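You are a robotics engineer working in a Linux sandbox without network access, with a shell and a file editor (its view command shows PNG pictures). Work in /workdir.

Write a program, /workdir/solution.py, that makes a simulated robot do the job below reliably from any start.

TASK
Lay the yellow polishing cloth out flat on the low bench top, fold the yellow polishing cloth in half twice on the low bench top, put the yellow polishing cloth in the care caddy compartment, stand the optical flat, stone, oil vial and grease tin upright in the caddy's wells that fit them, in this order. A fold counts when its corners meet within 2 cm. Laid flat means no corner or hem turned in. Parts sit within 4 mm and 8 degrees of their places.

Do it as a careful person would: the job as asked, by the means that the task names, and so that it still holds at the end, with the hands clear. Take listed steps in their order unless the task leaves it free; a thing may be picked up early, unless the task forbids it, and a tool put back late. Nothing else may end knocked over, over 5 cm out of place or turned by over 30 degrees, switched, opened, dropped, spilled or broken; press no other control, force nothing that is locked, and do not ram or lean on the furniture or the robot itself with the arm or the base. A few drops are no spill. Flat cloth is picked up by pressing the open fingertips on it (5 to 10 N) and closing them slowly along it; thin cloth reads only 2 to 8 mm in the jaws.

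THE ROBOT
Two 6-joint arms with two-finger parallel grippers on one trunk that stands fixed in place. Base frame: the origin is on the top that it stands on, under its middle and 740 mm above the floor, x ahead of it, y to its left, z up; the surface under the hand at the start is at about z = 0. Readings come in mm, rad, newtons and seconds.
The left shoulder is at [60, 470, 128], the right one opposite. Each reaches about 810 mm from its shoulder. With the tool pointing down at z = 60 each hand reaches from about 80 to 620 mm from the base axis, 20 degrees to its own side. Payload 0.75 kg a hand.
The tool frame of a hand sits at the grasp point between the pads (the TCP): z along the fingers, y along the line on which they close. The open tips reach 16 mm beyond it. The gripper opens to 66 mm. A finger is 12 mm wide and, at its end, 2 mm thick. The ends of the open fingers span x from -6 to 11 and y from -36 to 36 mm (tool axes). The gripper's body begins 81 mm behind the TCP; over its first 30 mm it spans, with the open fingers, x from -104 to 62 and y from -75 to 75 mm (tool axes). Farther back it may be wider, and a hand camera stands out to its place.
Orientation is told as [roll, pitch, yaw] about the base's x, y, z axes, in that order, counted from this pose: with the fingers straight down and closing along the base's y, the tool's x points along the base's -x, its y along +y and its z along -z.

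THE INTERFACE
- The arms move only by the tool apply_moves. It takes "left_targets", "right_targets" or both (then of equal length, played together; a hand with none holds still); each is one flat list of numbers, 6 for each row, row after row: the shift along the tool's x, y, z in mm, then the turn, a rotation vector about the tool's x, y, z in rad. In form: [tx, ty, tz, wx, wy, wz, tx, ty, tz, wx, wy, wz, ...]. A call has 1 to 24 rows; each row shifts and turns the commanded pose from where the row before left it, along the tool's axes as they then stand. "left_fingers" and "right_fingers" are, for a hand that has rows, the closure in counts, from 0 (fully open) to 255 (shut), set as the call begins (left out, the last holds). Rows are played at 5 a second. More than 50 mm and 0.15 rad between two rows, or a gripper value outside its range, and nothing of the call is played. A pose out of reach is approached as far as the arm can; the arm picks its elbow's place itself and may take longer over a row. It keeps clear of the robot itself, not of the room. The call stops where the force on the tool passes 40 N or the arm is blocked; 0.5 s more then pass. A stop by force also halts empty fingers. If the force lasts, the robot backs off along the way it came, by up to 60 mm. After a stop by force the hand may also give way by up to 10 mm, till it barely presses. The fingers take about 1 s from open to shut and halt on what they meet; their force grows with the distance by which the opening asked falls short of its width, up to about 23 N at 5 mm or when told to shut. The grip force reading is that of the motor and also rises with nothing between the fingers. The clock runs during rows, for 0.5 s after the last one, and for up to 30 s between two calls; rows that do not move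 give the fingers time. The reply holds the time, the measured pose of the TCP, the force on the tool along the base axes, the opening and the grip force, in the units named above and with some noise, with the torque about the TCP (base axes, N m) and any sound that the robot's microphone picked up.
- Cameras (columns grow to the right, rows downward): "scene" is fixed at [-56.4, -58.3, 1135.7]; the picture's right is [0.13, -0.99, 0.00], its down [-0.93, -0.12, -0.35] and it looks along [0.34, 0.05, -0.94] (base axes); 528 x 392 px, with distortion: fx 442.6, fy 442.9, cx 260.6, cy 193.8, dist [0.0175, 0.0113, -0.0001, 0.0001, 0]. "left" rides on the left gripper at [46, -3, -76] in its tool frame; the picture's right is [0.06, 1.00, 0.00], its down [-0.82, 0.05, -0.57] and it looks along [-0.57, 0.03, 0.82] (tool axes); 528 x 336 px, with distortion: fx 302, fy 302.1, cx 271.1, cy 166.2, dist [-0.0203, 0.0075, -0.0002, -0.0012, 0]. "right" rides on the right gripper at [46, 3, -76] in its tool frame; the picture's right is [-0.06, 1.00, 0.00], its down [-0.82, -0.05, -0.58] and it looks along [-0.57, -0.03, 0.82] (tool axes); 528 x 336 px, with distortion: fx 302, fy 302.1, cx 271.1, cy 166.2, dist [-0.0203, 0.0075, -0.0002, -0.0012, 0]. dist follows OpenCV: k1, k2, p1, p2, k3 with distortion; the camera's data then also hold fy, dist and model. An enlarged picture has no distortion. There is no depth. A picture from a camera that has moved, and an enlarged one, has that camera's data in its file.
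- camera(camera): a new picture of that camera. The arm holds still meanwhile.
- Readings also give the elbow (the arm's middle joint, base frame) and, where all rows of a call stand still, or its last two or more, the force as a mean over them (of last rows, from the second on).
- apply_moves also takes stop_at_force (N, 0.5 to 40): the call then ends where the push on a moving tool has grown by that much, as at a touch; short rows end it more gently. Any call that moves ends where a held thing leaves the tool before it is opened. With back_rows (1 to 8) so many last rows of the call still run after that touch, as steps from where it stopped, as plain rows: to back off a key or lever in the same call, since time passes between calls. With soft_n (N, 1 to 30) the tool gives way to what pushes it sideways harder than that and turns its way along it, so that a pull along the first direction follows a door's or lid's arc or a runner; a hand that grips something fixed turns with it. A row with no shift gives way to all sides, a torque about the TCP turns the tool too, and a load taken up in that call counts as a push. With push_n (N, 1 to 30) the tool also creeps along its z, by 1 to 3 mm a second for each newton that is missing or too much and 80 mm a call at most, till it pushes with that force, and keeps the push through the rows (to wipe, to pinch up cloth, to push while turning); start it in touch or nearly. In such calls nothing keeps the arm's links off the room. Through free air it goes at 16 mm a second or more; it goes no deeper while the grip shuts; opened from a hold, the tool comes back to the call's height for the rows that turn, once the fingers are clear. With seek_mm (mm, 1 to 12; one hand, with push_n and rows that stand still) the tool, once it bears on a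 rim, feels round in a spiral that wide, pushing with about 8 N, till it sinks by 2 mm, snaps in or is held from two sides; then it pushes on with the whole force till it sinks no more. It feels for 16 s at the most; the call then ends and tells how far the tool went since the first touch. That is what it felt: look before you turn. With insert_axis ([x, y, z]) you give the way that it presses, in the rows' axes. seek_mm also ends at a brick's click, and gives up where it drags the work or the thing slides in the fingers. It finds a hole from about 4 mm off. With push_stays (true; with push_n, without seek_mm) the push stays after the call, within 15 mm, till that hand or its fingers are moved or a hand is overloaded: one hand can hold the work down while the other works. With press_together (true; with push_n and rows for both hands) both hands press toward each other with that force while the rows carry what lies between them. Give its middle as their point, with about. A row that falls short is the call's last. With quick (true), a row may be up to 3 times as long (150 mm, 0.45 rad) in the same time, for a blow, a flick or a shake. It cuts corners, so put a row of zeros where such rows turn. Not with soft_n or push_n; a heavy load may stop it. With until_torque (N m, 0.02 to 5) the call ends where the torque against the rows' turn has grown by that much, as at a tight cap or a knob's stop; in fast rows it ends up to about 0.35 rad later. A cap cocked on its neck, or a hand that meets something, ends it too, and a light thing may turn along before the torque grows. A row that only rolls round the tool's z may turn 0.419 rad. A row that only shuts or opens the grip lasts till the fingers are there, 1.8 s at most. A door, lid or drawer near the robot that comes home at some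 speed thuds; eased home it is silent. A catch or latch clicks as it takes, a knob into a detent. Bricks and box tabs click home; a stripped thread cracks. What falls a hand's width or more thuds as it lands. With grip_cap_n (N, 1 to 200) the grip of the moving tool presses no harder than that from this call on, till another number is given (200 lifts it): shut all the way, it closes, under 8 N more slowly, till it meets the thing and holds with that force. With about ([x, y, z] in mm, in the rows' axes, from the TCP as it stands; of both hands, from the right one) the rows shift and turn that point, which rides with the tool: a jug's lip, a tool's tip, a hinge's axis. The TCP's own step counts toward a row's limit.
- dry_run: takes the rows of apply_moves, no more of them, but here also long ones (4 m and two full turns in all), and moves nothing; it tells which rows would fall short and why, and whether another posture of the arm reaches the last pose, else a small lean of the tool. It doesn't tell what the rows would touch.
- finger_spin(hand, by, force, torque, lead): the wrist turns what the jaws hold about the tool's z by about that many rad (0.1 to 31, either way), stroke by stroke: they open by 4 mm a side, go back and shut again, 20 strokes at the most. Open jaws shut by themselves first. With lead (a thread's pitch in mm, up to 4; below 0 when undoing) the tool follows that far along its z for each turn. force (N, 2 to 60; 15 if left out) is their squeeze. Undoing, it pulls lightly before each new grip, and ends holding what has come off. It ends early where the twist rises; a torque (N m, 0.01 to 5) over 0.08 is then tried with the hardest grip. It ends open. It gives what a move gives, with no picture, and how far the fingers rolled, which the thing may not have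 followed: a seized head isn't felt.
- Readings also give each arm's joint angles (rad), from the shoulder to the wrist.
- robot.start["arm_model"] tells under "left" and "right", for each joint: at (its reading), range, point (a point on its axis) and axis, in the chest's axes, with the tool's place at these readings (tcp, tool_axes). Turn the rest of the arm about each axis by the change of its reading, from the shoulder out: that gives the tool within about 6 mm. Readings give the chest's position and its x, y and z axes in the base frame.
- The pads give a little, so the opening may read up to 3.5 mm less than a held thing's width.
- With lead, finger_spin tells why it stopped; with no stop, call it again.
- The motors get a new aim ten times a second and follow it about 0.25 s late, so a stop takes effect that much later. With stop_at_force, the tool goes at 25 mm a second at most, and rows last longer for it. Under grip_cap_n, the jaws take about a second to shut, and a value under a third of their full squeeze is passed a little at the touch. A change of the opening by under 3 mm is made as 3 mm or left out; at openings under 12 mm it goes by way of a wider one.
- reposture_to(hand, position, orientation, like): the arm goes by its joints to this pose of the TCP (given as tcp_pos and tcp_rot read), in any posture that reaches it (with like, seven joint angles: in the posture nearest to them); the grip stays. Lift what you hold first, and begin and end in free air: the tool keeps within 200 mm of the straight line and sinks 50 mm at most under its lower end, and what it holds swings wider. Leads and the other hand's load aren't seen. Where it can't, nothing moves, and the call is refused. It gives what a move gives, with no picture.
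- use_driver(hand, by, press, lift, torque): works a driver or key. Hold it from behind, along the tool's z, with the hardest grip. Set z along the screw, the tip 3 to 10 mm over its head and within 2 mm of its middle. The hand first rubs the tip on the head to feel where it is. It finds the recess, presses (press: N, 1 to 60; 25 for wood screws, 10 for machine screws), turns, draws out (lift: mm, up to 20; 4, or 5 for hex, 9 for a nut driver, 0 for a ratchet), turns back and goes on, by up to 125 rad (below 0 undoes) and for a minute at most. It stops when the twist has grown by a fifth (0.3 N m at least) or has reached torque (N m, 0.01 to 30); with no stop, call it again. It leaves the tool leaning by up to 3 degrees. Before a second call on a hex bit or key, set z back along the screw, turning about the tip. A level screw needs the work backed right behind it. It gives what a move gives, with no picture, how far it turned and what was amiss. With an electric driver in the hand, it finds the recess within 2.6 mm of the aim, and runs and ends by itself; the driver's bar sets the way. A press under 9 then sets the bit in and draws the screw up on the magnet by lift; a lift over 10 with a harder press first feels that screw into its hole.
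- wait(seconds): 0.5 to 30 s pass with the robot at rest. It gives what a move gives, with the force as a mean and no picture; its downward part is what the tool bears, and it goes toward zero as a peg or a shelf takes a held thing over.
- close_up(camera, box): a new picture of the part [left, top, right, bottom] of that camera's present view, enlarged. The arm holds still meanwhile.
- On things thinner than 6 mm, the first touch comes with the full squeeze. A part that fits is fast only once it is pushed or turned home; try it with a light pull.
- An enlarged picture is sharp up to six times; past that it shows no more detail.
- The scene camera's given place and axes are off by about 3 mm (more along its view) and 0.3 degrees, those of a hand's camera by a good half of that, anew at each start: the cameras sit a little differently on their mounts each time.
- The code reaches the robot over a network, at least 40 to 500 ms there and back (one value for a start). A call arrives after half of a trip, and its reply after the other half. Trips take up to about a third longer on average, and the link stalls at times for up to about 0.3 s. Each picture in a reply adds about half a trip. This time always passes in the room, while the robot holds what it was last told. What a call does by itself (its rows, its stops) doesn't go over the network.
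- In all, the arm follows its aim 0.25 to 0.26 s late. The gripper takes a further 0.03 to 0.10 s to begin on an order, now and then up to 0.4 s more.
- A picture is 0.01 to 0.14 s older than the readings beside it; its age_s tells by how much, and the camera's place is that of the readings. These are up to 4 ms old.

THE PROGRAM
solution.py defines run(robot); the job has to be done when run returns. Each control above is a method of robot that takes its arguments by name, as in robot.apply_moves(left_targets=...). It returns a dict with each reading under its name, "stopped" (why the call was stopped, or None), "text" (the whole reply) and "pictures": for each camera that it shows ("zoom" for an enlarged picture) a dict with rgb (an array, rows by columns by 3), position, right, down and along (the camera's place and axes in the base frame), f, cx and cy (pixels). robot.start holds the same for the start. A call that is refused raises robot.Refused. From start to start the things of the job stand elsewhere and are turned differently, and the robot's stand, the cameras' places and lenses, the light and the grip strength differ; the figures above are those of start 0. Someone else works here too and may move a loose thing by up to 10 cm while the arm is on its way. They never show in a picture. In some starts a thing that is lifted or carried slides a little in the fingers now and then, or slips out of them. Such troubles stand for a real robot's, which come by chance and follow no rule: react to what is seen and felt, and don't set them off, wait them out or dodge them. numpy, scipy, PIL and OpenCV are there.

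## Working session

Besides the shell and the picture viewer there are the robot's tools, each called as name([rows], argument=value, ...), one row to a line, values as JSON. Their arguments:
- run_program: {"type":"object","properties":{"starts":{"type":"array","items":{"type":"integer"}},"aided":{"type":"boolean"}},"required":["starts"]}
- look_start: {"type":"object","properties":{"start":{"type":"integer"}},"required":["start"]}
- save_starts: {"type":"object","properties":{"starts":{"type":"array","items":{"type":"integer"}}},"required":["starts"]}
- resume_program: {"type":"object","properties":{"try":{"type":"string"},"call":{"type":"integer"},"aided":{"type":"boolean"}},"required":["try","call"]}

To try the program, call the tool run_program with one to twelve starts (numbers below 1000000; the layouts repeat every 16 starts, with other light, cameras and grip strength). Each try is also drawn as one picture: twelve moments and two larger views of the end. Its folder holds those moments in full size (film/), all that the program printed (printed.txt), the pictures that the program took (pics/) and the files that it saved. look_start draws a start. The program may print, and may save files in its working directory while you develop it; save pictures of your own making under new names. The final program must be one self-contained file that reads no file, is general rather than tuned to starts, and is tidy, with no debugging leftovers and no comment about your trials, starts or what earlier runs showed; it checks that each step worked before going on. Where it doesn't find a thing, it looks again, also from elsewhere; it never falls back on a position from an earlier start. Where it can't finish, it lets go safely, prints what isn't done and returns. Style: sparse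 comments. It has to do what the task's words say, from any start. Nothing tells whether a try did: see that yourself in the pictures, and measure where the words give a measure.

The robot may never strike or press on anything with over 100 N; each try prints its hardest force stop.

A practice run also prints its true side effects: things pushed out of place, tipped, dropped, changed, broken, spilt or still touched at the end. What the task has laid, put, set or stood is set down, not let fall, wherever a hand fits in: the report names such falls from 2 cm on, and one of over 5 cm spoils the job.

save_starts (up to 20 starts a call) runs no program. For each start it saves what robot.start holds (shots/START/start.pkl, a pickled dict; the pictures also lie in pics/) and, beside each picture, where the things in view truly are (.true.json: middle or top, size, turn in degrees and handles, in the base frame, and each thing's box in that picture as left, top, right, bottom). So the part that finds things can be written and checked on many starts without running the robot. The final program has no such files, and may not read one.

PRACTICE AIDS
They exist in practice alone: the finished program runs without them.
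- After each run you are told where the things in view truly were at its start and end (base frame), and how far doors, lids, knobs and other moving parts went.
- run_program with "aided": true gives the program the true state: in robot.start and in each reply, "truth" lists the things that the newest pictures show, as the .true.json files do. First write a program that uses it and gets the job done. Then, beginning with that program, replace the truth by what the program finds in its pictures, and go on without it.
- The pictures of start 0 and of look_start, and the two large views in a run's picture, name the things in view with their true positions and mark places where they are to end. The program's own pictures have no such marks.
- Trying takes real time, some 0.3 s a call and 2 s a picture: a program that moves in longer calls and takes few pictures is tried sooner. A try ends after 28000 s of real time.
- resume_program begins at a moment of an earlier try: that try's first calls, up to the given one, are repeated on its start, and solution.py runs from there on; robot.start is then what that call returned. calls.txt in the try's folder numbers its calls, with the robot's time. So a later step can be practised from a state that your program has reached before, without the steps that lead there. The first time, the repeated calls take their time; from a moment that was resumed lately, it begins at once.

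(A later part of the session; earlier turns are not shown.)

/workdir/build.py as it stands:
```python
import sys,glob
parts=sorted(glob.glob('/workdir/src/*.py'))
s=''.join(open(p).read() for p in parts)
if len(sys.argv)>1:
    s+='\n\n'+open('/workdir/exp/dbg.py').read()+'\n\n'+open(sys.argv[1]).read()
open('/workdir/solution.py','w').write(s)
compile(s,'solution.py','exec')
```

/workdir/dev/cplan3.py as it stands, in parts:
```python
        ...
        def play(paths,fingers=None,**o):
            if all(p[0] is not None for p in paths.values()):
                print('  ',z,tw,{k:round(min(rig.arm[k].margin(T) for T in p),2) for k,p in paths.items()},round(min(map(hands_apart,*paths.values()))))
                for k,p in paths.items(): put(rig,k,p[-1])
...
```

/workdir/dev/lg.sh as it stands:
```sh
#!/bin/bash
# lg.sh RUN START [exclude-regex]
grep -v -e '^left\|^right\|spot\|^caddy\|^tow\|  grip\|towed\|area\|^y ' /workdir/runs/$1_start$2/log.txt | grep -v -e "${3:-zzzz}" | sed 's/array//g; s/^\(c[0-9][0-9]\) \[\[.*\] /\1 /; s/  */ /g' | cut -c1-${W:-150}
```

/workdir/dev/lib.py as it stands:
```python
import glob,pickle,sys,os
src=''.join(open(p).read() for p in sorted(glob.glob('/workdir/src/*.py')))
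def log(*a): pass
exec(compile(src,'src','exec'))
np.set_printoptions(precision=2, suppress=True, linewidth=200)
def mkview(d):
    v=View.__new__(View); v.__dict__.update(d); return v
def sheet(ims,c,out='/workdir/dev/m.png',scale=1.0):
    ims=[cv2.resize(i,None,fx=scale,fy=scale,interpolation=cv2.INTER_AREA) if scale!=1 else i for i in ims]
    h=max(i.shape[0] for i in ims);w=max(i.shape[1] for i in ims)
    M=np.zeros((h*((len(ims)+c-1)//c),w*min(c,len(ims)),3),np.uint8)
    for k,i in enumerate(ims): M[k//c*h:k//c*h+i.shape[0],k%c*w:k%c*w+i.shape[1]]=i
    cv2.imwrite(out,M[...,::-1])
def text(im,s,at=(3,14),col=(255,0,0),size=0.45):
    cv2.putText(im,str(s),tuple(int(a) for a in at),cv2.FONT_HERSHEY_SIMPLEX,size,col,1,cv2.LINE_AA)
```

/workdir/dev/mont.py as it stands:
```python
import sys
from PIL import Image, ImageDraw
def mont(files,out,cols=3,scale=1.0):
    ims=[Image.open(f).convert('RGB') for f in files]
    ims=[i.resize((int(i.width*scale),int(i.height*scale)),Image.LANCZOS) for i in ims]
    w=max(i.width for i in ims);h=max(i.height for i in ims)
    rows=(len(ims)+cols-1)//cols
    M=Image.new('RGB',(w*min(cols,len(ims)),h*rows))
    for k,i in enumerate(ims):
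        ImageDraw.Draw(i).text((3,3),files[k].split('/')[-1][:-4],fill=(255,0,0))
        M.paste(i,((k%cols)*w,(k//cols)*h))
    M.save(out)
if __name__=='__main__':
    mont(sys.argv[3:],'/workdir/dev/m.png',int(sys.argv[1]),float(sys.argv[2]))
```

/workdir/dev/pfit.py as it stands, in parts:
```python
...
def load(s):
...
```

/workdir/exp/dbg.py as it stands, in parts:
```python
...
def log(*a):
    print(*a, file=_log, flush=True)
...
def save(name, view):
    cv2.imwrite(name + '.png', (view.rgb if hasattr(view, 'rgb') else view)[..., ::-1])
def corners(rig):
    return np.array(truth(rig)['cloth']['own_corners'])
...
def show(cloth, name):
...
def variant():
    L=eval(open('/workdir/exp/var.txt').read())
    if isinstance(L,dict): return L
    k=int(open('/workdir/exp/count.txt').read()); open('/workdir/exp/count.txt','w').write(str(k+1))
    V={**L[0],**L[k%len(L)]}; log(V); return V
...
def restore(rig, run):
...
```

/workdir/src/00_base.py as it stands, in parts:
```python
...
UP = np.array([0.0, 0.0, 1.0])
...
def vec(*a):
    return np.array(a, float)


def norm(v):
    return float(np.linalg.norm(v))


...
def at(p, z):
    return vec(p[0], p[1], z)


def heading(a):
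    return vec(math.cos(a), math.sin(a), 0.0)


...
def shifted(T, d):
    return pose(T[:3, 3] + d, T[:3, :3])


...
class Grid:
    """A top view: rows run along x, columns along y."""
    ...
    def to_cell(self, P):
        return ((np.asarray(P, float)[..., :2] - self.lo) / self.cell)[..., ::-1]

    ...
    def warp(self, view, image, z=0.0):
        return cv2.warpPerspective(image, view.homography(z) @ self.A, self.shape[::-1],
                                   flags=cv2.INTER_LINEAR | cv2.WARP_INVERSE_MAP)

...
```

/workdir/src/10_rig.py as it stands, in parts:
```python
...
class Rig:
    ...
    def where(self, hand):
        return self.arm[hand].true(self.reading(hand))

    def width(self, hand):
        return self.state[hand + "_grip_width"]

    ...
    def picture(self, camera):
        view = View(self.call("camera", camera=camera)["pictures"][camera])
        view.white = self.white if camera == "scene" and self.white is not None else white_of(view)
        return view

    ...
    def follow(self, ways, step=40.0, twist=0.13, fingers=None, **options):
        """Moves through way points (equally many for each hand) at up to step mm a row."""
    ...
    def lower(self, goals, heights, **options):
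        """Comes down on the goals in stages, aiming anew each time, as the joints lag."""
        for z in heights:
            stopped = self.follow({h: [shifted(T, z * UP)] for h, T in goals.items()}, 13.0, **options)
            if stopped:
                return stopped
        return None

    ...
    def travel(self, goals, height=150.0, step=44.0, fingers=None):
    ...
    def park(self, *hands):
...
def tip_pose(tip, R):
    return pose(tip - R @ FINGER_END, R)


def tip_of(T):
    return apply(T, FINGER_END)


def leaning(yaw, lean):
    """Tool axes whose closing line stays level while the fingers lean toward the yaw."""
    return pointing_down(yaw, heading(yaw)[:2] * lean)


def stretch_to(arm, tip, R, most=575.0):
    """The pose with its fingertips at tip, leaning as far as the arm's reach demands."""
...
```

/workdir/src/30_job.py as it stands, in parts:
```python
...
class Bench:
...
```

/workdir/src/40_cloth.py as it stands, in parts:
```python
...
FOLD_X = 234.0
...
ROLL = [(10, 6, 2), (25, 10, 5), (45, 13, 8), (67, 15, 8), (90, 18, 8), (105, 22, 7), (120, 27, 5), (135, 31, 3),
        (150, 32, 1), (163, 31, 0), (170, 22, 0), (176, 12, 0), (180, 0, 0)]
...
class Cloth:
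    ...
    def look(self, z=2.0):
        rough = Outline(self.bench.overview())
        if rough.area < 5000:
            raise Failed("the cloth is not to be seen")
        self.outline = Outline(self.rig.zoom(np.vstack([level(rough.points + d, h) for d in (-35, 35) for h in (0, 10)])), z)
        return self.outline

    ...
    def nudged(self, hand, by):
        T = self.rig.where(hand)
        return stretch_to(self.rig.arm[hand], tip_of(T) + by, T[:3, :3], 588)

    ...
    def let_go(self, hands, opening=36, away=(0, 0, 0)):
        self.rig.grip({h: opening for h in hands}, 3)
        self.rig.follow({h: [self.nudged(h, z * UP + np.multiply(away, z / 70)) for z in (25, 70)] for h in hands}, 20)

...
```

View /workdir/dev/m.png

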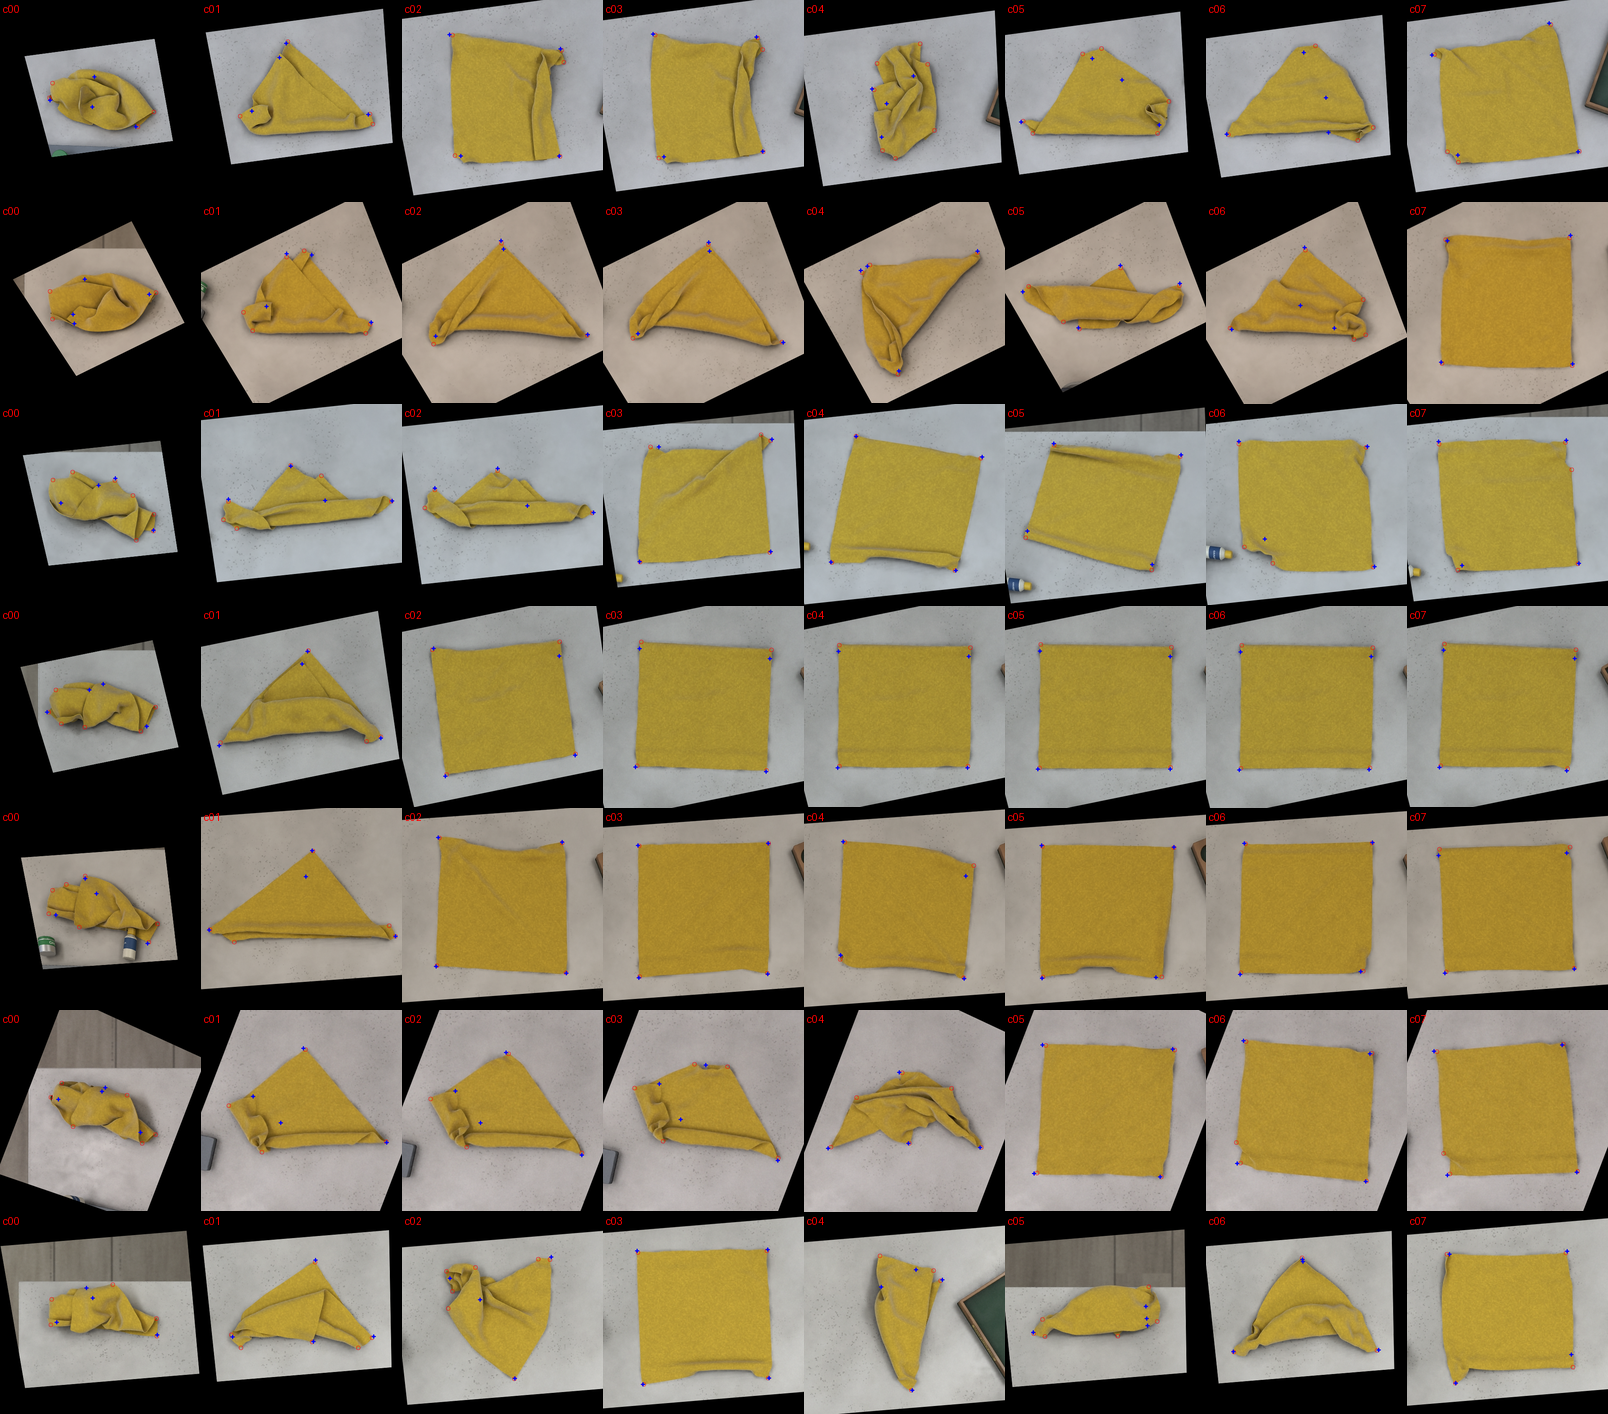

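```bash
cd /workdir && W=175 dev/lg.sh 060 5 | tail -36; cat dev/old_smooth.txt
```

```text
c02 0.89 top 17.0
 quad [314.9 277.3 306.9 286.8] [1.3 5.9 1.1 0.4]
 pair 7.7 [ 240.5 -225.7] [190.6 82.2] 313 True
 pinch [('left', ([ 1.6, 0.3, -0.3]), 2.7), ('right', ([ 0.3, 0.4, -0.4]), 3.0)]
 hung [[552, 102, 320], [565, 110, 78], [561, -198, 80], [560, -191, 324]] [2.7, 2.7] [[552, 96, 338], [556, -184, 342]]
 down [[250, 112, 8], [486, 105, 1], [461, -204, 1], [243, -202, 9]] [2.7, 2.7] [[253, 95, 22], [249, -189, 23]]
c03 0.93 top 17.0
 quad [288. 313.2 294.1 312.9] [1.6 0.8 0.3 3.3]
 pair 7.4 [178.7 109. ] [ 167.4 -199.7] 313 True
 pinch [('left', ([-0.1, 1.7, -0. ]), 2.7), ('right', ([1. , 0.6, 0. ]), 2.7)]
 hung [[552, 103, 325], [553, 126, 93], [558, -184, 72], [554, -187, 318]] [2.7, 2.7] [[553, 97, 341], [555, -181, 335]]
 down [[248, 110, 6], [485, 106, 1], [473, -205, 1], [242, -199, 11]] [2.4, 2.7] [[253, 95, 21], [254, -187, 22]]
c04 0.92 top 17.0
 quad [284.7 314.2 293.7 315.8] [6.4 1.5 0.7 4. ]
 pair 7.2 [ 168.7 -201.8] [168.9 105.4] 313 True
 pinch [('left', ([-1.7, -1.7, 1.1]), 2.7), ('right', ([ 1. , -0.6, 0.1]), 3.0)]
 hung [[557, 105, 331], [560, 116, 77], [550, -195, 77], [553, -189, 320]] [2.7, 2.7] [[556, 94, 334], [554, -182, 338]]
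 down [[249, 105, 27], [480, 108, 1], [464, -203, 1], [239, -201, 12]] [2.7, 2.7] [[251, 91, 26], [248, -189, 25]]
c05 0.95 top 17.0
 quad [286.7 312.4 295.7 314.5] [1.6 1.4 0.8 2.2]
 pair 7.3 [169.3 112.1] [ 170.5 -200.8] 313 True
 pinch [('left', ([1.3, 0.1, 0.1]), 2.4), ('right', ([ 0.5, -0.7, -0.2]), 3.2)]
 hung [[563, 103, 323], [569, 123, 90], [562, -188, 68], [555, -192, 318]] [2.4, 2.7] [[558, 95, 337], [556, -183, 335]]
 down [[248, 115, 13], [482, 106, 1], [468, -205, 1], [239, -199, 12]] [2.4, 2.7] [[250, 98, 23], [248, -186, 24]]
c06 0.92 top 17.0
 quad [284.7 314.1 294.9 313.5] [3.2 1.6 1. 1.7]
 pair 7.1 [168.5 106.1] [ 170.3 -201.5] 313 True
 pinch [('left', ([-0.8, 0.5, 0.1]), 2.7), ('right', ([-0.7, 0.7, 0.1]), 2.7)]
 hung [[561, 100, 323], [572, 115, 88], [567, -197, 76], [549, -184, 322]] [2.4, 2.7] [[555, 94, 335], [556, -182, 337]]
 down [[247, 110, 15], [480, 101, 1], [466, -210, 1], [234, -194, 13]] [2.4, 2.4] [[250, 95, 24], [248, -187, 24]]
c07 0.92 top 16.0
 quad [279.4 316.2 295.9 312.7] [3.8 2.5 0.7 3.9]
 pair 6.9 [174.9 101.5] [466.1 92.5] 313 True
 pinch [('left', ([-0.2, -3.1, -0.7]), 2.7), ('right', ([-1.4, 2.7, 0.1]), 2.7)]
 hung [[560, -186, 327], [545, 95, 343], [540, 100, 78], [549, -183, 84]] [2.4, 2.4] [[543, 87, 350], [549, -179, 341]]
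 down [[244, -195, 13], [252, 110, 24], [505, 86, 1], [504, -196, 2]] [2.7, 2.4] [[255, 94, 26], [251, -186, 26]]
    def smooth(self, corners):
        """Strokes two corners outward with the shut fingertips, to draw out the pinches' ridges."""
        rig, far = self.rig, corners[np.argsort(corners[:, 0])]
        lead, rear = (far[:2], far[2:]) if self.way < 0 else (far[2:], far[:2])
        lead, out = lead[np.argsort(-lead[:, 1])], at(unit(lead.sum(0) - rear.sum(0)), 0)
        u = unit(at(lead[1] - lead[0], 0))
        goals = {h: shifted(stretch_to(rig.arm[h], at(p, 0) + 25 * s * u + 28 * out, leaning(bearing(s * u), 0)), -40 * out)
                 for h, p, s in zip(HANDS, lead, (1, -1))}
        rig.travel({h: shifted(T, 40 * UP) for h, T in goals.items()}, 130, fingers={h: 0 for h in HANDS})
        rig.lower(goals, (18, 7))
        rig.play({h: [None] * 5 for h in HANDS}, push_n=7)
        rig.follow({h: [shifted(rig.where(h), 40 * out)] for h in HANDS}, 8, push_n=7)
        self.let_go(HANDS, 0)
```

```bash
cd /workdir && for s in 2 9; do W=175 dev/lg.sh 060 $s | tail -16; done; python3 dev/mont.py 8 0.42 $(for s in 1 11; do ls runs/060_start$s/c0?.png; done; for s in 2 9; do ls runs/060_start$s/c0[1-4].png runs/060_start$s/{strip,f,s}.png runs/060_start6/c03.png; done)
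```

```text
 quad [306.4 314. 306. 311.2] [4.7 2.7 2.7 7.8]
 pinch [('left', ([-1.6, 0.4, -0.1]), 3.3), ('right', ([ 0.4, -2.2, -0.2]), 2.6)]
 hung [[409, -201, 23], [402, 109, 34], [409, 115, 59], [413, -197, 53]] [3.0, 2.6] [[409, 99, 184], [409, -189, 178]]
 laid [[382, -203, 8], [383, 105, 1], [360, 115, 11], [361, -200, 5]] [3.0, 2.6] [[237, 98, 7], [237, -186, 12]]
 left [[382, -204, 8], [384, 105, 1], [361, 115, 11], [360, -200, 5]] [36.3, 2.6] [[201, 718, 231], [237, -187, 12]]
 rolled [[387, 99, 6], [382, 108, 1], [358, 116, 13], [340, 97, 5]] [36.3, 2.6] [[201, 718, 233], [233, 101, 15]]
f [[387, 100, 5], [382, 108, 1], [358, 116, 13], [341, 96, 6]] sides [10.2 28. 27.2 46.2] 0.28 top 29.0
 quad [159.2 164.4 160.6 170.1] [ 1. 6.5 1.2 11. ]
 pinch [('right', ([-2.1, -1.5, -2.1]), 2.6)]
 shut [[368, 89, 3], [366, 96, 1], [341, 104, 9], [324, 82, 5]] [36.3, 2.6] [[201, 718, 235], [227, -33, 34]]
 over [[394, -342, 31], [392, -337, 28], [378, -362, 37], [380, -379, 22]] [36.3, 2.6] [[201, 718, 235], [430, -517, 57]]
s [[407, -384, 12], [405, -376, 6], [384, -396, 14], [389, -419, 10]] sides [10.2 30.1 23.9 39.4] 0.28 top 34.0
 quad [149.7 154. 165.6 187.8] [14.9 0.4 2.7 10.8] in caddy [[ 67.3 107.8]
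 [-77.5 69.8]
 [-69.9 -84. ]
 [ 95.6 -77.8]]
 quad [316.3 312.2 307.9 311.4] [2.6 3.2 2.4 2.4]
 pinch [('left', ([-3.9, -2.3, -0.8]), 3.0), ('right', ([ 0.2, -1.4, -0.9]), 3.0)]
 hung [[418, 104, 43], [403, 108, 42], [404, -205, 43], [428, -206, 58]] [3.0, 3.0] [[411, 99, 182], [410, -188, 180]]
 laid [[383, 103, 7], [377, 110, 1], [379, -206, 1], [365, -210, 5]] [3.0, 3.0] [[238, 96, 8], [238, -187, 10]]
 left [[383, 102, 8], [378, 109, 1], [379, -206, 1], [364, -210, 5]] [35.9, 3.0] [[202, 719, 231], [237, -188, 11]]
 rolled [[371, 113, 6], [366, 119, 1], [362, 130, 6], [327, 136, 1]] [35.9, 3.0] [[203, 720, 234], [233, 100, 9]]
f [[371, 113, 6], [366, 119, 1], [362, 129, 6], [327, 135, 1]] sides [ 9.3 11.9 35.9 49.4] 0.26 top 33.0
 quad [147.6 155.1 164.1 157.1] [ 2.7 3.4 1.8 10.5]
 pinch [('right', ([-0.2, -4.5, -2.4]), 2.3)]
 shut [[361, 106, 5], [357, 112, 1], [353, 120, 6], [316, 127, 1]] [35.9, 2.3] [[203, 720, 237], [227, -27, 10]]
 over [[304, -421, 36], [294, -423, 27], [298, -430, 43], [283, -466, 35]] [35.9, 2.3] [[203, 720, 237], [418, -538, 57]]
s [[340, -445, 12], [335, -446, 6], [331, -453, 13], [317, -488, 7]] sides [ 7.9 10.7 38.2 49. ] 0.26 top 43.0
 quad [182. 141.4 142.8 183.1] [27. 1.5 0.4 5.2] in caddy [[-109.3 57.5]
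 [ -41.7 -111.5]
 [ 89.7 -59.5]
 [ 72.1 82.3]]
```

View /workdir/dev/m.png

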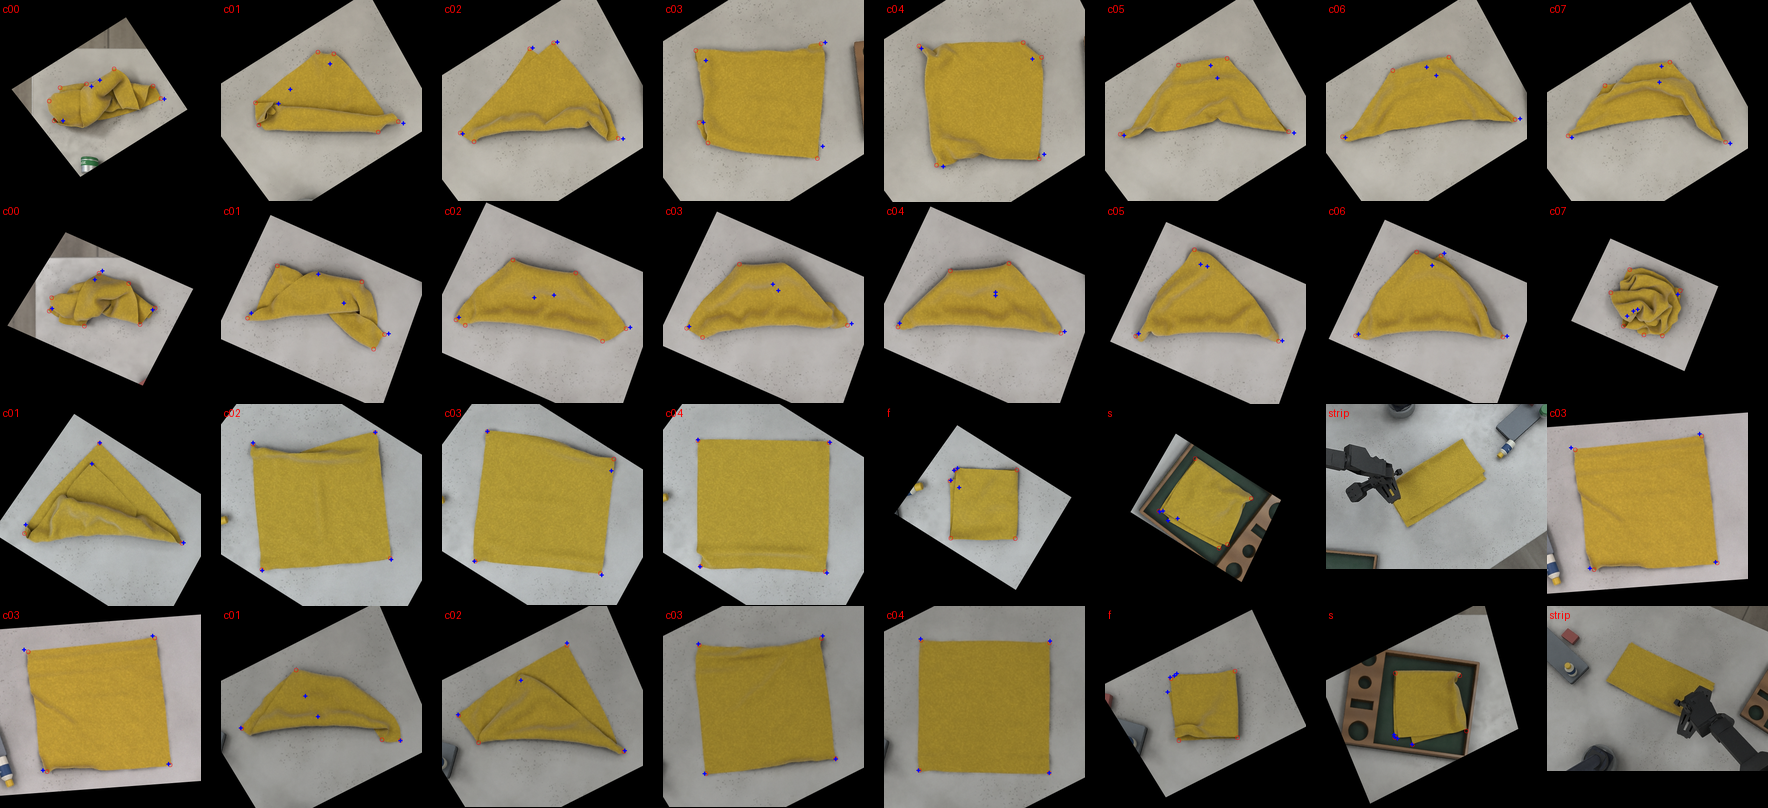

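```bash
cd /workdir
cd dev && python3 - <<'E'
from lib import *
ims=[]
for s in (2,9):
    for n in ('strip','f'):
        d,w,T=pickle.load(open(f'/workdir/runs/060_start{s}/{n}.pkl','rb')); v=mkview(d)
        g=Grid((190,-90),(420,160),0.5); im=g.warp(v,v.rgb,8)
        im=np.clip((im.astype(float)-60)*1.5,0,255).astype(np.uint8)
        for k,c in enumerate(T['cloth']['own_corners']): cv2.drawMarker(im,tuple(g.to_cell(c).astype(int).tolist()),(0,0,255),cv2.MARKER_CROSS,9,1)
        ims.append(im[::-1,::-1])
sheet(ims,4,scale=0.9)
E
grep -n "" /workdir/runs/060_start9/calls.txt | sed -n '205,250p' | cut -c1-110
```

```text
205:205 419.8 s apply_moves
206:206 420.2 s camera
207:207 421.9 s apply_moves
208:208 423.5 s apply_moves
209:209 427.0 s apply_moves
210:210 428.5 s apply_moves
211:211 430.0 s apply_moves
212:212 431.8 s apply_moves
213:213 437.5 s apply_moves
214:214 439.2 s apply_moves
215:215 440.6 s apply_moves
216:216 440.9 s camera
217:217 441.5 s close_up
218:218 447.5 s apply_moves
219:219 448.9 s apply_moves
220:220 450.5 s apply_moves
221:221 451.5 s apply_moves
222:222 453.8 s apply_moves
223:223 460.7 s apply_moves
224:224 461.9 s apply_moves
225:225 463.2 s apply_moves
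226:226 468.1 s apply_moves
227:227 468.5 s camera
228:228 473.7 s apply_moves
229:229 474.1 s camera
230:230 476.1 s apply_moves
231:231 477.9 s apply_moves
232:232 483.6 s apply_moves
233:233 484.9 s apply_moves
234:234 485.3 s camera
235:235 485.8 s close_up
236:236 491.6 s apply_moves
237:237 495.3 s apply_moves
238:238 496.4 s apply_moves
239:239 496.7 s camera
240:240 498.6 s apply_moves
241:241 500.5 s apply_moves
242:242 506.2 s apply_moves
243:243 508.4 s apply_moves
244:244 509.7 s apply_moves
245:245 510.1 s camera
246:246 510.6 s close_up
247:247 511.3 s camera
248:248 512.4 s close_up
249:249 518.9 s apply_moves
250:250 520.0 s apply_moves
```

View /workdir/dev/m.png

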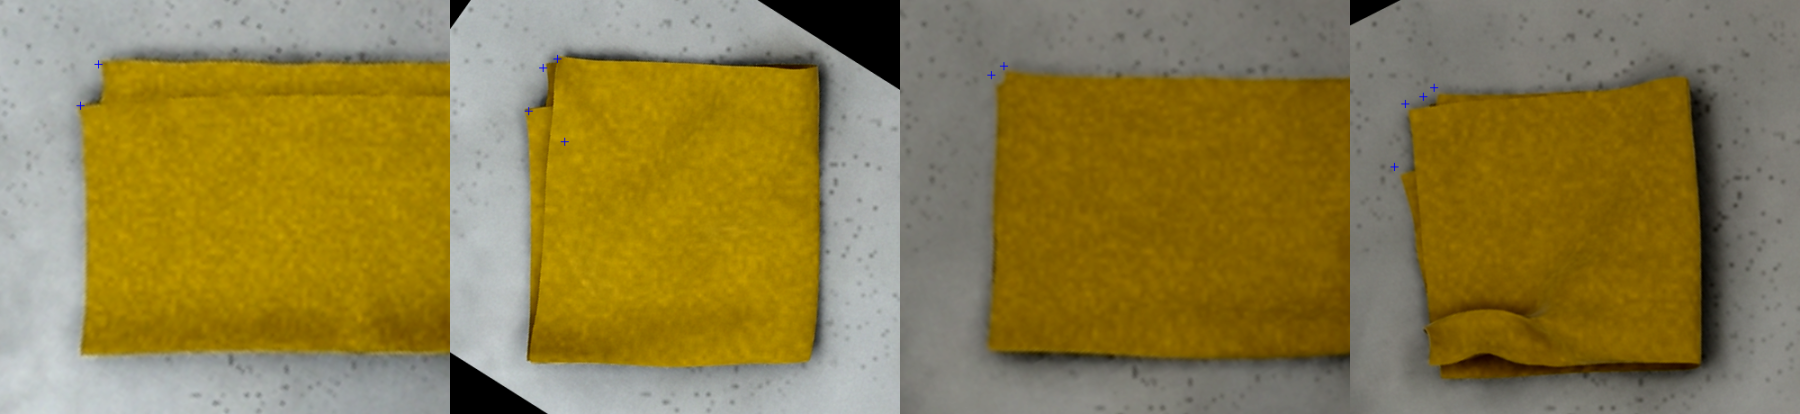

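```bash
cd /workdir && for r in 045 048 049 050; do echo == $r; cut -c1-170 runs/${r}_start*/log.txt | sed 's/array//g; s/  */ /g' | grep -v "area\|rect" | tail -14; done; ls exp
```

```text
== 045
{'b1': 9, 'x': 228, 'y': -40, 'flip': 0, 'phi': 0.6, 'slack': 10, 'short': 0, 'z': 13, 'end': 0}
 shut [[213, -161, 1], [216, 158, 1], [492, 158, 1], [488, -152, 1]] [3.2, 2.8] [([355.5, 136. , -0.4]), ([ 352.4, -140.6, 1.2])]
 laid [[368, -199, 2], [369, 119, 1], [374, 121, 3], [374, -192, 2]] [2.8, 2.8] [([231.5, 102.7, 8.4]), ([ 232.9, -182.6, 9.9])]
 left [[368, -199, 2], [369, 118, 1], [374, 120, 2], [374, -192, 2]] [35.8, 2.8] [([200.5, 717.8, 230.6]), ([ 231.6, -182.1, 10.3])]
O [228. -38.8 0. ] 143.3351156945196
 arc [[366, 124, 8], [346, 137, 1], [349, 140, 3], [360, 124, 7]] [35.8, 2.8] [([200.4, 717.9, 232.6]), ([224. , 104.6, 20. ])]
FAILED the right hand cannot reach [202. 105. 82.]
== 048
{'shift': 7, 'z': 12, 'arc': [[(10, 7, 2), (25, 13, 5), (45, 18, 8), (67, 20, 8), (90, 22, 8), (105, 24, 7), (120, 26, 5), (135, 27, 3), (150, 27, 1)], [(165, 25, 0), (17
 arc [[406, 81, 1], [369, 119, 1], [374, 121, 2], [399, 82, 1]] [35.8, 2.8] [([200.4, 717.8, 232.5]), ([294.6, 82.9, 78.8])]
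 arc [[365, 133, 2], [343, 142, 1], [343, 147, 2], [358, 131, 2]] [35.8, 2.8] [([200.6, 717.8, 232.8]), ([246.2, 107.5, 69.9])]
 arc [[371, 132, 3], [349, 142, 1], [350, 147, 2], [365, 130, 3]] [35.8, 3.2] [([200.6, 717.8, 233.2]), ([229.8, 116.7, 9.3])]
c2 [[371, 132, 4], [349, 142, 1], [351, 147, 2], [365, 130, 3]] sides [24.4 5.5 22. 6.4] 0.27 top 20.0
== 049
{'shift': 7, 'z': 12, 'arc': [[(10, 6, 2), (25, 10, 5), (45, 13, 8), (67, 15, 8), (90, 18, 8), (105, 22, 7), (120, 27, 5), (135, 31, 3), (150, 32, 1)], [(165, 30, 0), (17
 arc [[403, 77, 1], [369, 118, 1], [374, 120, 2], [396, 79, 1]] [35.8, 2.8] [([200.5, 717.8, 232.5]), ([290.5, 75.1, 79.9])]
 arc [[341, 152, 2], [362, 126, 1], [364, 130, 4], [334, 151, 3]] [35.8, 2.8] [([200.6, 717.8, 232.9]), ([241.5, 103.7, 87.5])]
 arc [[339, 156, 1], [359, 128, 1], [362, 131, 4], [333, 155, 1]] [35.8, 2.8] [([200.6, 717.8, 233.2]), ([228.5, 117.3, 13.1])]
c2 [[340, 156, 1], [359, 127, 1], [362, 131, 4], [333, 155, 1]] sides [34.7 5.8 37.8 7.1] 0.28 top 17.0
== 050
{'shift': 6, 'z': 12, 'arc': [[(10, 6, 2), (25, 10, 5), (45, 13, 8), (67, 15, 8), (90, 18, 8), (105, 22, 7), (120, 27, 5), (135, 31, 3), (150, 32, 1)], [(163, 31, 0)], [(
 arc [[403, 76, 1], [369, 118, 1], [374, 120, 2], [396, 78, 1]] [35.8, 2.8] [([200.5, 717.8, 232.5]), ([290.3, 74.2, 78.7])]
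 arc [[378, 111, 6], [365, 122, 1], [366, 126, 2], [372, 109, 6]] [35.8, 2.8] [([200.6, 717.8, 232.7]), ([265.9, 87.5, 86.9])]
 arc [[368, 141, 1], [365, 123, 1], [367, 128, 2], [361, 140, 1]] [35.8, 2.8] [([200.6, 717.8, 233.1]), ([235.8, 117.6, 33. ])]
c2 [[368, 140, 1], [365, 123, 1], [367, 128, 2], [360, 140, 1]] sides [17.3 5.5 13.9 8. ] 0.26 top 23.0
count.txt
dbg.py
e10.py
e11.py
e12.py
e13.py
e14.py
e15.py
e16.py
e17.py
e18.py
e19.py
e2.py
e20.py
e21.py
e22.py
e23.py
e24.py
e25.py
e26.py
e27.py
e28.py
e29.py
e3.py
e30.py
e31.py
e32.py
e33.py
e34.py
e35.py
e36.py
e37.py
e4.py
e40.py
e41.py
e42.py
e43.py
e5.py
e6.py
e7.py
e8.py
e9.py
var.txt
```

```bash
cd /workdir && cat > exp/e44.py <<'E'
def run(robot):
    RUN = '060_start9'
    rig = Rig(robot); restore(rig, RUN); bench = Bench(rig)
    home, bench.caddy, bench.board, bench.parts, y = pickle.load(open('/workdir/runs/%s/bench.pkl' % RUN, 'rb'))
    arm = rig.arm['right']; mid = vec(FOLD_X, y + 1, 12)
    radius = norm((tip_of(rig.where("right")) - mid)[:2]); log(mid, radius)
    def P(a, rise, slack):
        a, rise = math.radians(a) - math.pi / 2, math.radians(rise)
        return stretch_to(arm, mid + (radius - slack) * (math.cos(rise) * heading(a) + math.sin(rise) * UP), leaning(a, 0))
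    def say(n):
        rig.picture('scene'); C = corners(rig); A = tip_of(rig.where('right'))
        log(n, C.astype(int).tolist(), A, 'outer', round(norm(C[2] - A)), 'inner', round(norm(C[3] - A)), rig.width('right'), rig.where('right')[:3, 2])
    say('start')
    for k, group in enumerate((ROLL[:2], ROLL[2:4], ROLL[4:6], ROLL[6:8], ROLL[8:9], ROLL[9:10], ROLL[10:11], ROLL[11:12], ROLL[12:])):
        rig.follow({'right': [P(*r) for r in group]}, 15); say(group[-1])
        if k in (3, 4, 5, 6, 8):
            if k == 3:
                rig.travel({'left': tip_pose(vec(330, 270, 110), leaning(-1.8, 0.9))}, 170, fingers={'left': 66})
            save('side%d' % k, rig.picture('left').rgb[::-1, ::-1])
E
python3 build.py exp/e44.py
```

```text
(no output)
```

resume_program(try="060_start9", call=235, aided=true)

```text
start 9: the program ran to its end; ended at 520 s after 28 calls; force stops 0; side effects: ck cloth is still touched; picture: runs/061_start9/film.png
truly, at the start (base frame, mm): yellow polishing cloth middle [509.0, 318.0, 18.0], its own corners [[553.0, 319.0, 1.0], [501.0, 398.0, 1.0], [573.0, 329.0, 5.0], [446.0, 218.0, 1.0]], 22% lying open; low bench top top [230.0, -200.0, 0.0], turned 90.0 degrees; care caddy compartment top [442.0, -281.0, 5.0], turned -8.0 degrees; wooden care caddy middle [447.0, -246.0, 11.0], turned -8.0 degrees; round optical flat middle [258.0, 430.0, 34.0], turned 174.0 degrees; red deburring stone middle [308.0, 295.0, 9.0], turned 164.0 degrees; small oil vial middle [202.0, 218.0, 54.0], turned 142.0 degrees; small grease tin middle [173.0, 361.0, 18.0], turned -105.0 degrees; grey care kit board middle [241.0, 320.0, 9.0], turned 74.0 degrees
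truly, at the end (base frame, mm): yellow polishing cloth middle [297.0, 45.0, 6.0], its own corners [[381.0, 106.0, 6.0], [376.0, 112.0, 1.0], [370.0, 126.0, 4.0], [329.0, 135.0, 1.0]], 25% lying open; low bench top top [230.0, -200.0, 0.0], turned 90.0 degrees; care caddy compartment top [408.0, -515.0, 5.0], turned -8.0 degrees; wooden care caddy middle [412.0, -480.0, 11.0], turned -8.0 degrees; round optical flat middle [258.0, 430.0, 34.0], turned 174.0 degrees; red deburring stone middle [308.0, 295.0, 9.0], turned 164.0 degrees; small oil vial middle [202.0, 218.0, 54.0], turned 142.0 degrees; small grease tin middle [173.0, 361.0, 18.0], turned -105.0 degrees; grey care kit board middle [241.0, 320.0, 9.0], turned 74.0 degrees
```

```bash
cd /workdir; cat runs/061_start9/log.txt | sed 's/  */ /g'; python3 dev/mont.py 3 1 runs/061_start9/side?.png
```

```text
[234. -44. 12.] 143.8108317749058
start [[383, 102, 8], [378, 109, 1], [379, -206, 1], [364, -210, 5]] [ 235.7 -187.8 10.3] outer 145 inner 130 3.0 [ 0. -0. -1.]
(25, 10, 5) [[384, 102, 8], [378, 109, 1], [380, -206, 1], [364, -210, 6]] [ 288.8 -167.9 39.8] outer 106 inner 93 3.0 [ 0. 0. -1.]
(67, 15, 8) [[384, 102, 8], [378, 109, 1], [381, -205, 1], [371, -194, 16]] [356.8 -97.1 45.6] outer 119 inner 102 3.0 [-0. -0. -1.]
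(105, 22, 7) [[383, 102, 8], [378, 109, 1], [436, -101, 3], [427, -59, 1]] [355.9 -10. 63.2] outer 135 inner 106 3.0 [ 0. -0. -1.]
(135, 31, 3) [[383, 102, 8], [378, 109, 1], [430, 10, 2], [400, 42, 1]] [317.9 39.9 77.8] outer 139 inner 112 3.0 [ 0.1 0.1 -1. ]
(150, 32, 1) [[383, 103, 8], [377, 109, 1], [411, 58, 2], [380, 80, 6]] [295.5 61.2 77.3] outer 138 inner 112 3.0 [ 0.1 0.1 -1. ]
(163, 31, 0) [[382, 104, 7], [376, 111, 1], [385, 98, 8], [339, 115, 4]] [270.1 73.2 84.6] outer 140 inner 114 3.0 [ 0.1 0.2 -1. ]
(170, 22, 0) [[381, 105, 6], [376, 112, 1], [371, 123, 6], [328, 132, 1]] [259. 88.8 81.4] outer 139 inner 114 3.0 [ 0.1 0.2 -1. ]
(176, 12, 0) [[381, 105, 6], [376, 112, 1], [370, 124, 5], [328, 133, 1]] [244.6 94.5 42. ] outer 134 inner 101 3.0 [-0. 0.2 -1. ]
(180, 0, 0) [[381, 106, 6], [376, 112, 1], [370, 126, 4], [329, 135, 1]] [234. 100.8 14.5] outer 139 inner 102 3.0 [-0.1 0.2 -1. ]
```

View /workdir/dev/m.png

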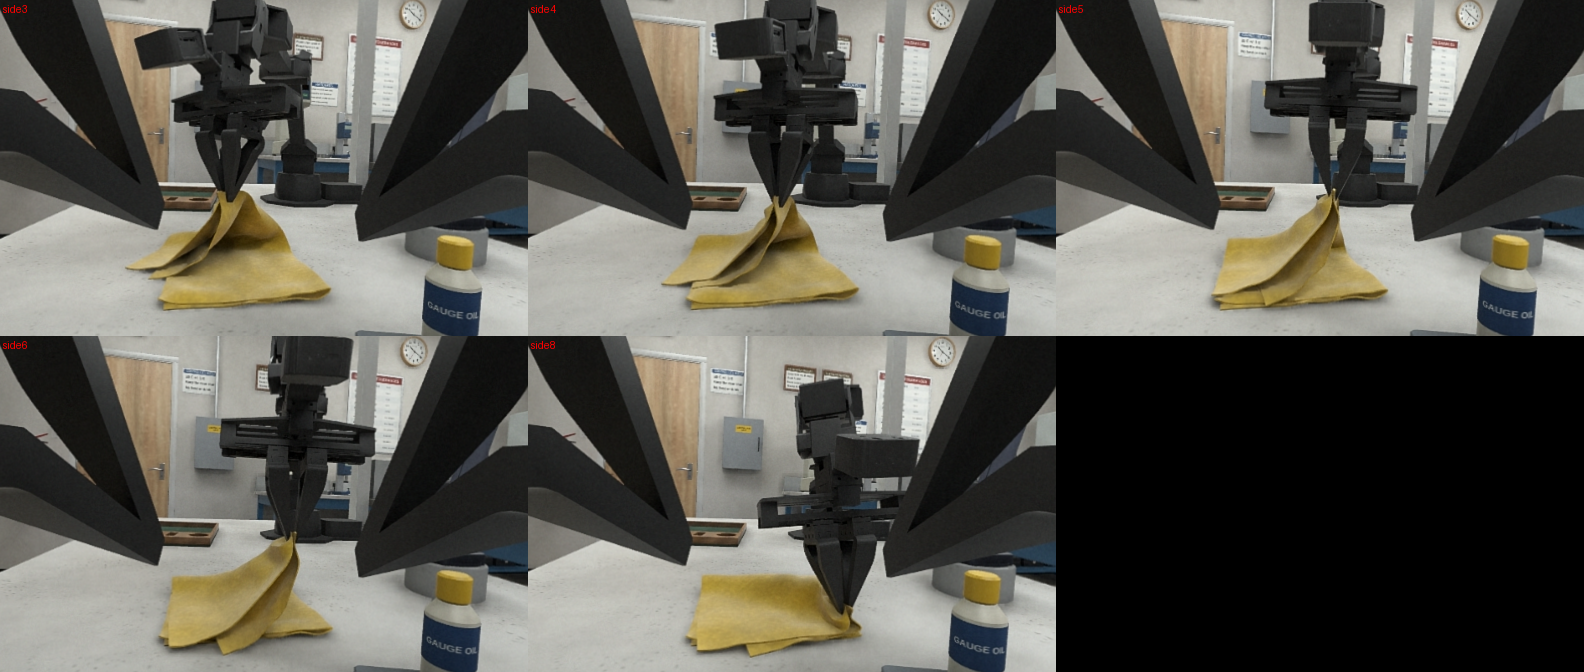

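```bash
cd /workdir && cat > exp/e45.py <<'E'
def run(robot):
    RUN = '060_start9'
    rig = Rig(robot); restore(rig, RUN); bench = Bench(rig)
    home, bench.caddy, bench.board, bench.parts, y = pickle.load(open('/workdir/runs/%s/bench.pkl' % RUN, 'rb'))
    cloth = Cloth(bench); V = variant()
    arm = rig.arm['right']; mid = vec(FOLD_X, y + 1, 12)
    radius = norm((tip_of(rig.where("right")) - mid)[:2])
    def P(a, rise, slack, lean=0.0):
        a, rise = math.radians(a) - math.pi / 2, math.radians(rise)
        return stretch_to(arm, mid + (radius - slack) * (math.cos(rise) * heading(a) + math.sin(rise) * UP), leaning(a, lean))
    def say(n):
        rig.picture('scene'); C = corners(rig); A = tip_of(rig.where('right'))
        log(n, C.astype(int).tolist(), A, 'outer', round(norm(C[2] - A)), 'inner', round(norm(C[3] - A)), 'max', round(max(norm((a - b)[:2]) for a in C for b in C)))
    for group in V['arc']:
        if group == 'pin':
            C = corners(rig); p = at(C[:2].mean(0) + (-8, -7, 0) - (3, 3, 0), 0)
            T = tip_pose(p, leaning(0.0, -0.3))
            rig.travel({'left': shifted(T, (40, 40, 50))}, 150, fingers={'left': 0})
            rig.lower({'left': T}, (20, 8))
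            rig.play({'left': [None] * 5}, push_n=6, insert_axis=(-T[2, :3]).tolist())
            log('pin', tip_of(rig.where('left')) - p); save('pin', rig.picture('left').rgb[::-1, ::-1])
        else:
            rig.follow({'right': [P(*r) for r in group]}, 15); say(group[-1])
    if 'pin' in V['arc']:
        rig.follow({'left': [cloth.nudged('left', vec(3, 3, 26)), cloth.nudged('left', vec(40, 40, 80))]}, 15); rig.park('left')
    cloth.let_go(['right'], 26); say('free')
    cloth.look(4); show(cloth, 'f')
E
cat > exp/var.txt <<'E'
{'arc': [[(10, 6, 2), (25, 10, 5), (45, 13, 8), (67, 15, 8), (90, 18, 8), (105, 22, 7), (120, 27, 5), (135, 31, 3), (150, 31, 1, .3)], [(157, 18, 0, .35), (160, 4, 0, .35)], 'pin', [(170, 0, 0, .3)], [(180, -1, 0, .25)], [(186, -1, 0, .25)]]}
E
python3 build.py exp/e45.py
```

```text
(no output)
```

resume_program(try="060_start9", call=235, aided=true)

```text
start 9: the program ran to its end; ended at 540 s after 29 calls; force stops 0; side effects: none; picture: runs/062_start9/film.png
truly, at the start (base frame, mm): yellow polishing cloth middle [509.0, 318.0, 18.0], its own corners [[553.0, 319.0, 1.0], [501.0, 398.0, 1.0], [573.0, 329.0, 5.0], [446.0, 218.0, 1.0]], 22% lying open; low bench top top [230.0, -200.0, 0.0], turned 90.0 degrees; care caddy compartment top [442.0, -281.0, 5.0], turned -8.0 degrees; wooden care caddy middle [447.0, -246.0, 11.0], turned -8.0 degrees; round optical flat middle [258.0, 430.0, 34.0], turned 174.0 degrees; red deburring stone middle [308.0, 295.0, 9.0], turned 164.0 degrees; small oil vial middle [202.0, 218.0, 54.0], turned 142.0 degrees; small grease tin middle [173.0, 361.0, 18.0], turned -105.0 degrees; grey care kit board middle [241.0, 320.0, 9.0], turned 74.0 degrees
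truly, at the end (base frame, mm): yellow polishing cloth middle [271.0, 51.0, 5.0], its own corners [[341.0, 124.0, 4.0], [335.0, 128.0, 1.0], [347.0, 130.0, 7.0], [337.0, 128.0, 4.0]], 26% lying open; low bench top top [230.0, -200.0, 0.0], turned 90.0 degrees; care caddy compartment top [408.0, -515.0, 5.0], turned -8.0 degrees; wooden care caddy middle [412.0, -480.0, 11.0], turned -8.0 degrees; round optical flat middle [258.0, 430.0, 34.0], turned 174.0 degrees; red deburring stone middle [308.0, 295.0, 9.0], turned 164.0 degrees; small oil vial middle [202.0, 218.0, 54.0], turned 142.0 degrees; small grease tin middle [173.0, 361.0, 18.0], turned -105.0 degrees
```

```bash
cd /workdir; cat runs/062_start9/log.txt | sed 's/  */ /g'; python3 dev/mont.py 3 1 runs/062_start9/{pin,f}.png
```

```text
(150, 31, 1, 0.3) [[383, 103, 8], [378, 109, 1], [412, 61, 2], [383, 83, 6]] [293.3 61.5 73.8] outer 139 inner 114 max 59
(160, 4, 0, 0.35) [[383, 106, 5], [376, 112, 1], [412, 90, 1], [385, 106, 7]] [286.1 93. 40.6] outer 132 inner 105 max 42
pin [ 1.1 -2.5 1.2]
(170, 0, 0, 0.3) [[384, 105, 1], [377, 110, 0], [413, 89, 4], [385, 105, 1]] [263.7 95.3 11.9] outer 150 inner 122 max 42
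(180, -1, 0, 0.25) [[381, 102, 1], [374, 107, 0], [388, 91, 3], [382, 102, 1]] [247.9 96.4 8.4] outer 140 inner 134 max 21
(186, -1, 0, 0.25) [[374, 95, 1], [368, 100, 0], [377, 83, 3], [376, 95, 1]] [236.7 95.3 4.7] outer 141 inner 139 max 19
free [[341, 124, 4], [335, 128, 1], [347, 130, 7], [337, 128, 4]] [198.1 101.2 61.5] outer 161 inner 153 max 12
f [[341, 124, 4], [335, 128, 1], [347, 130, 7], [337, 128, 4]] sides [ 7.8 13.6 10.6 5.7] 0.26 top 24.0
f area 24739 t 538.5 call 29
```

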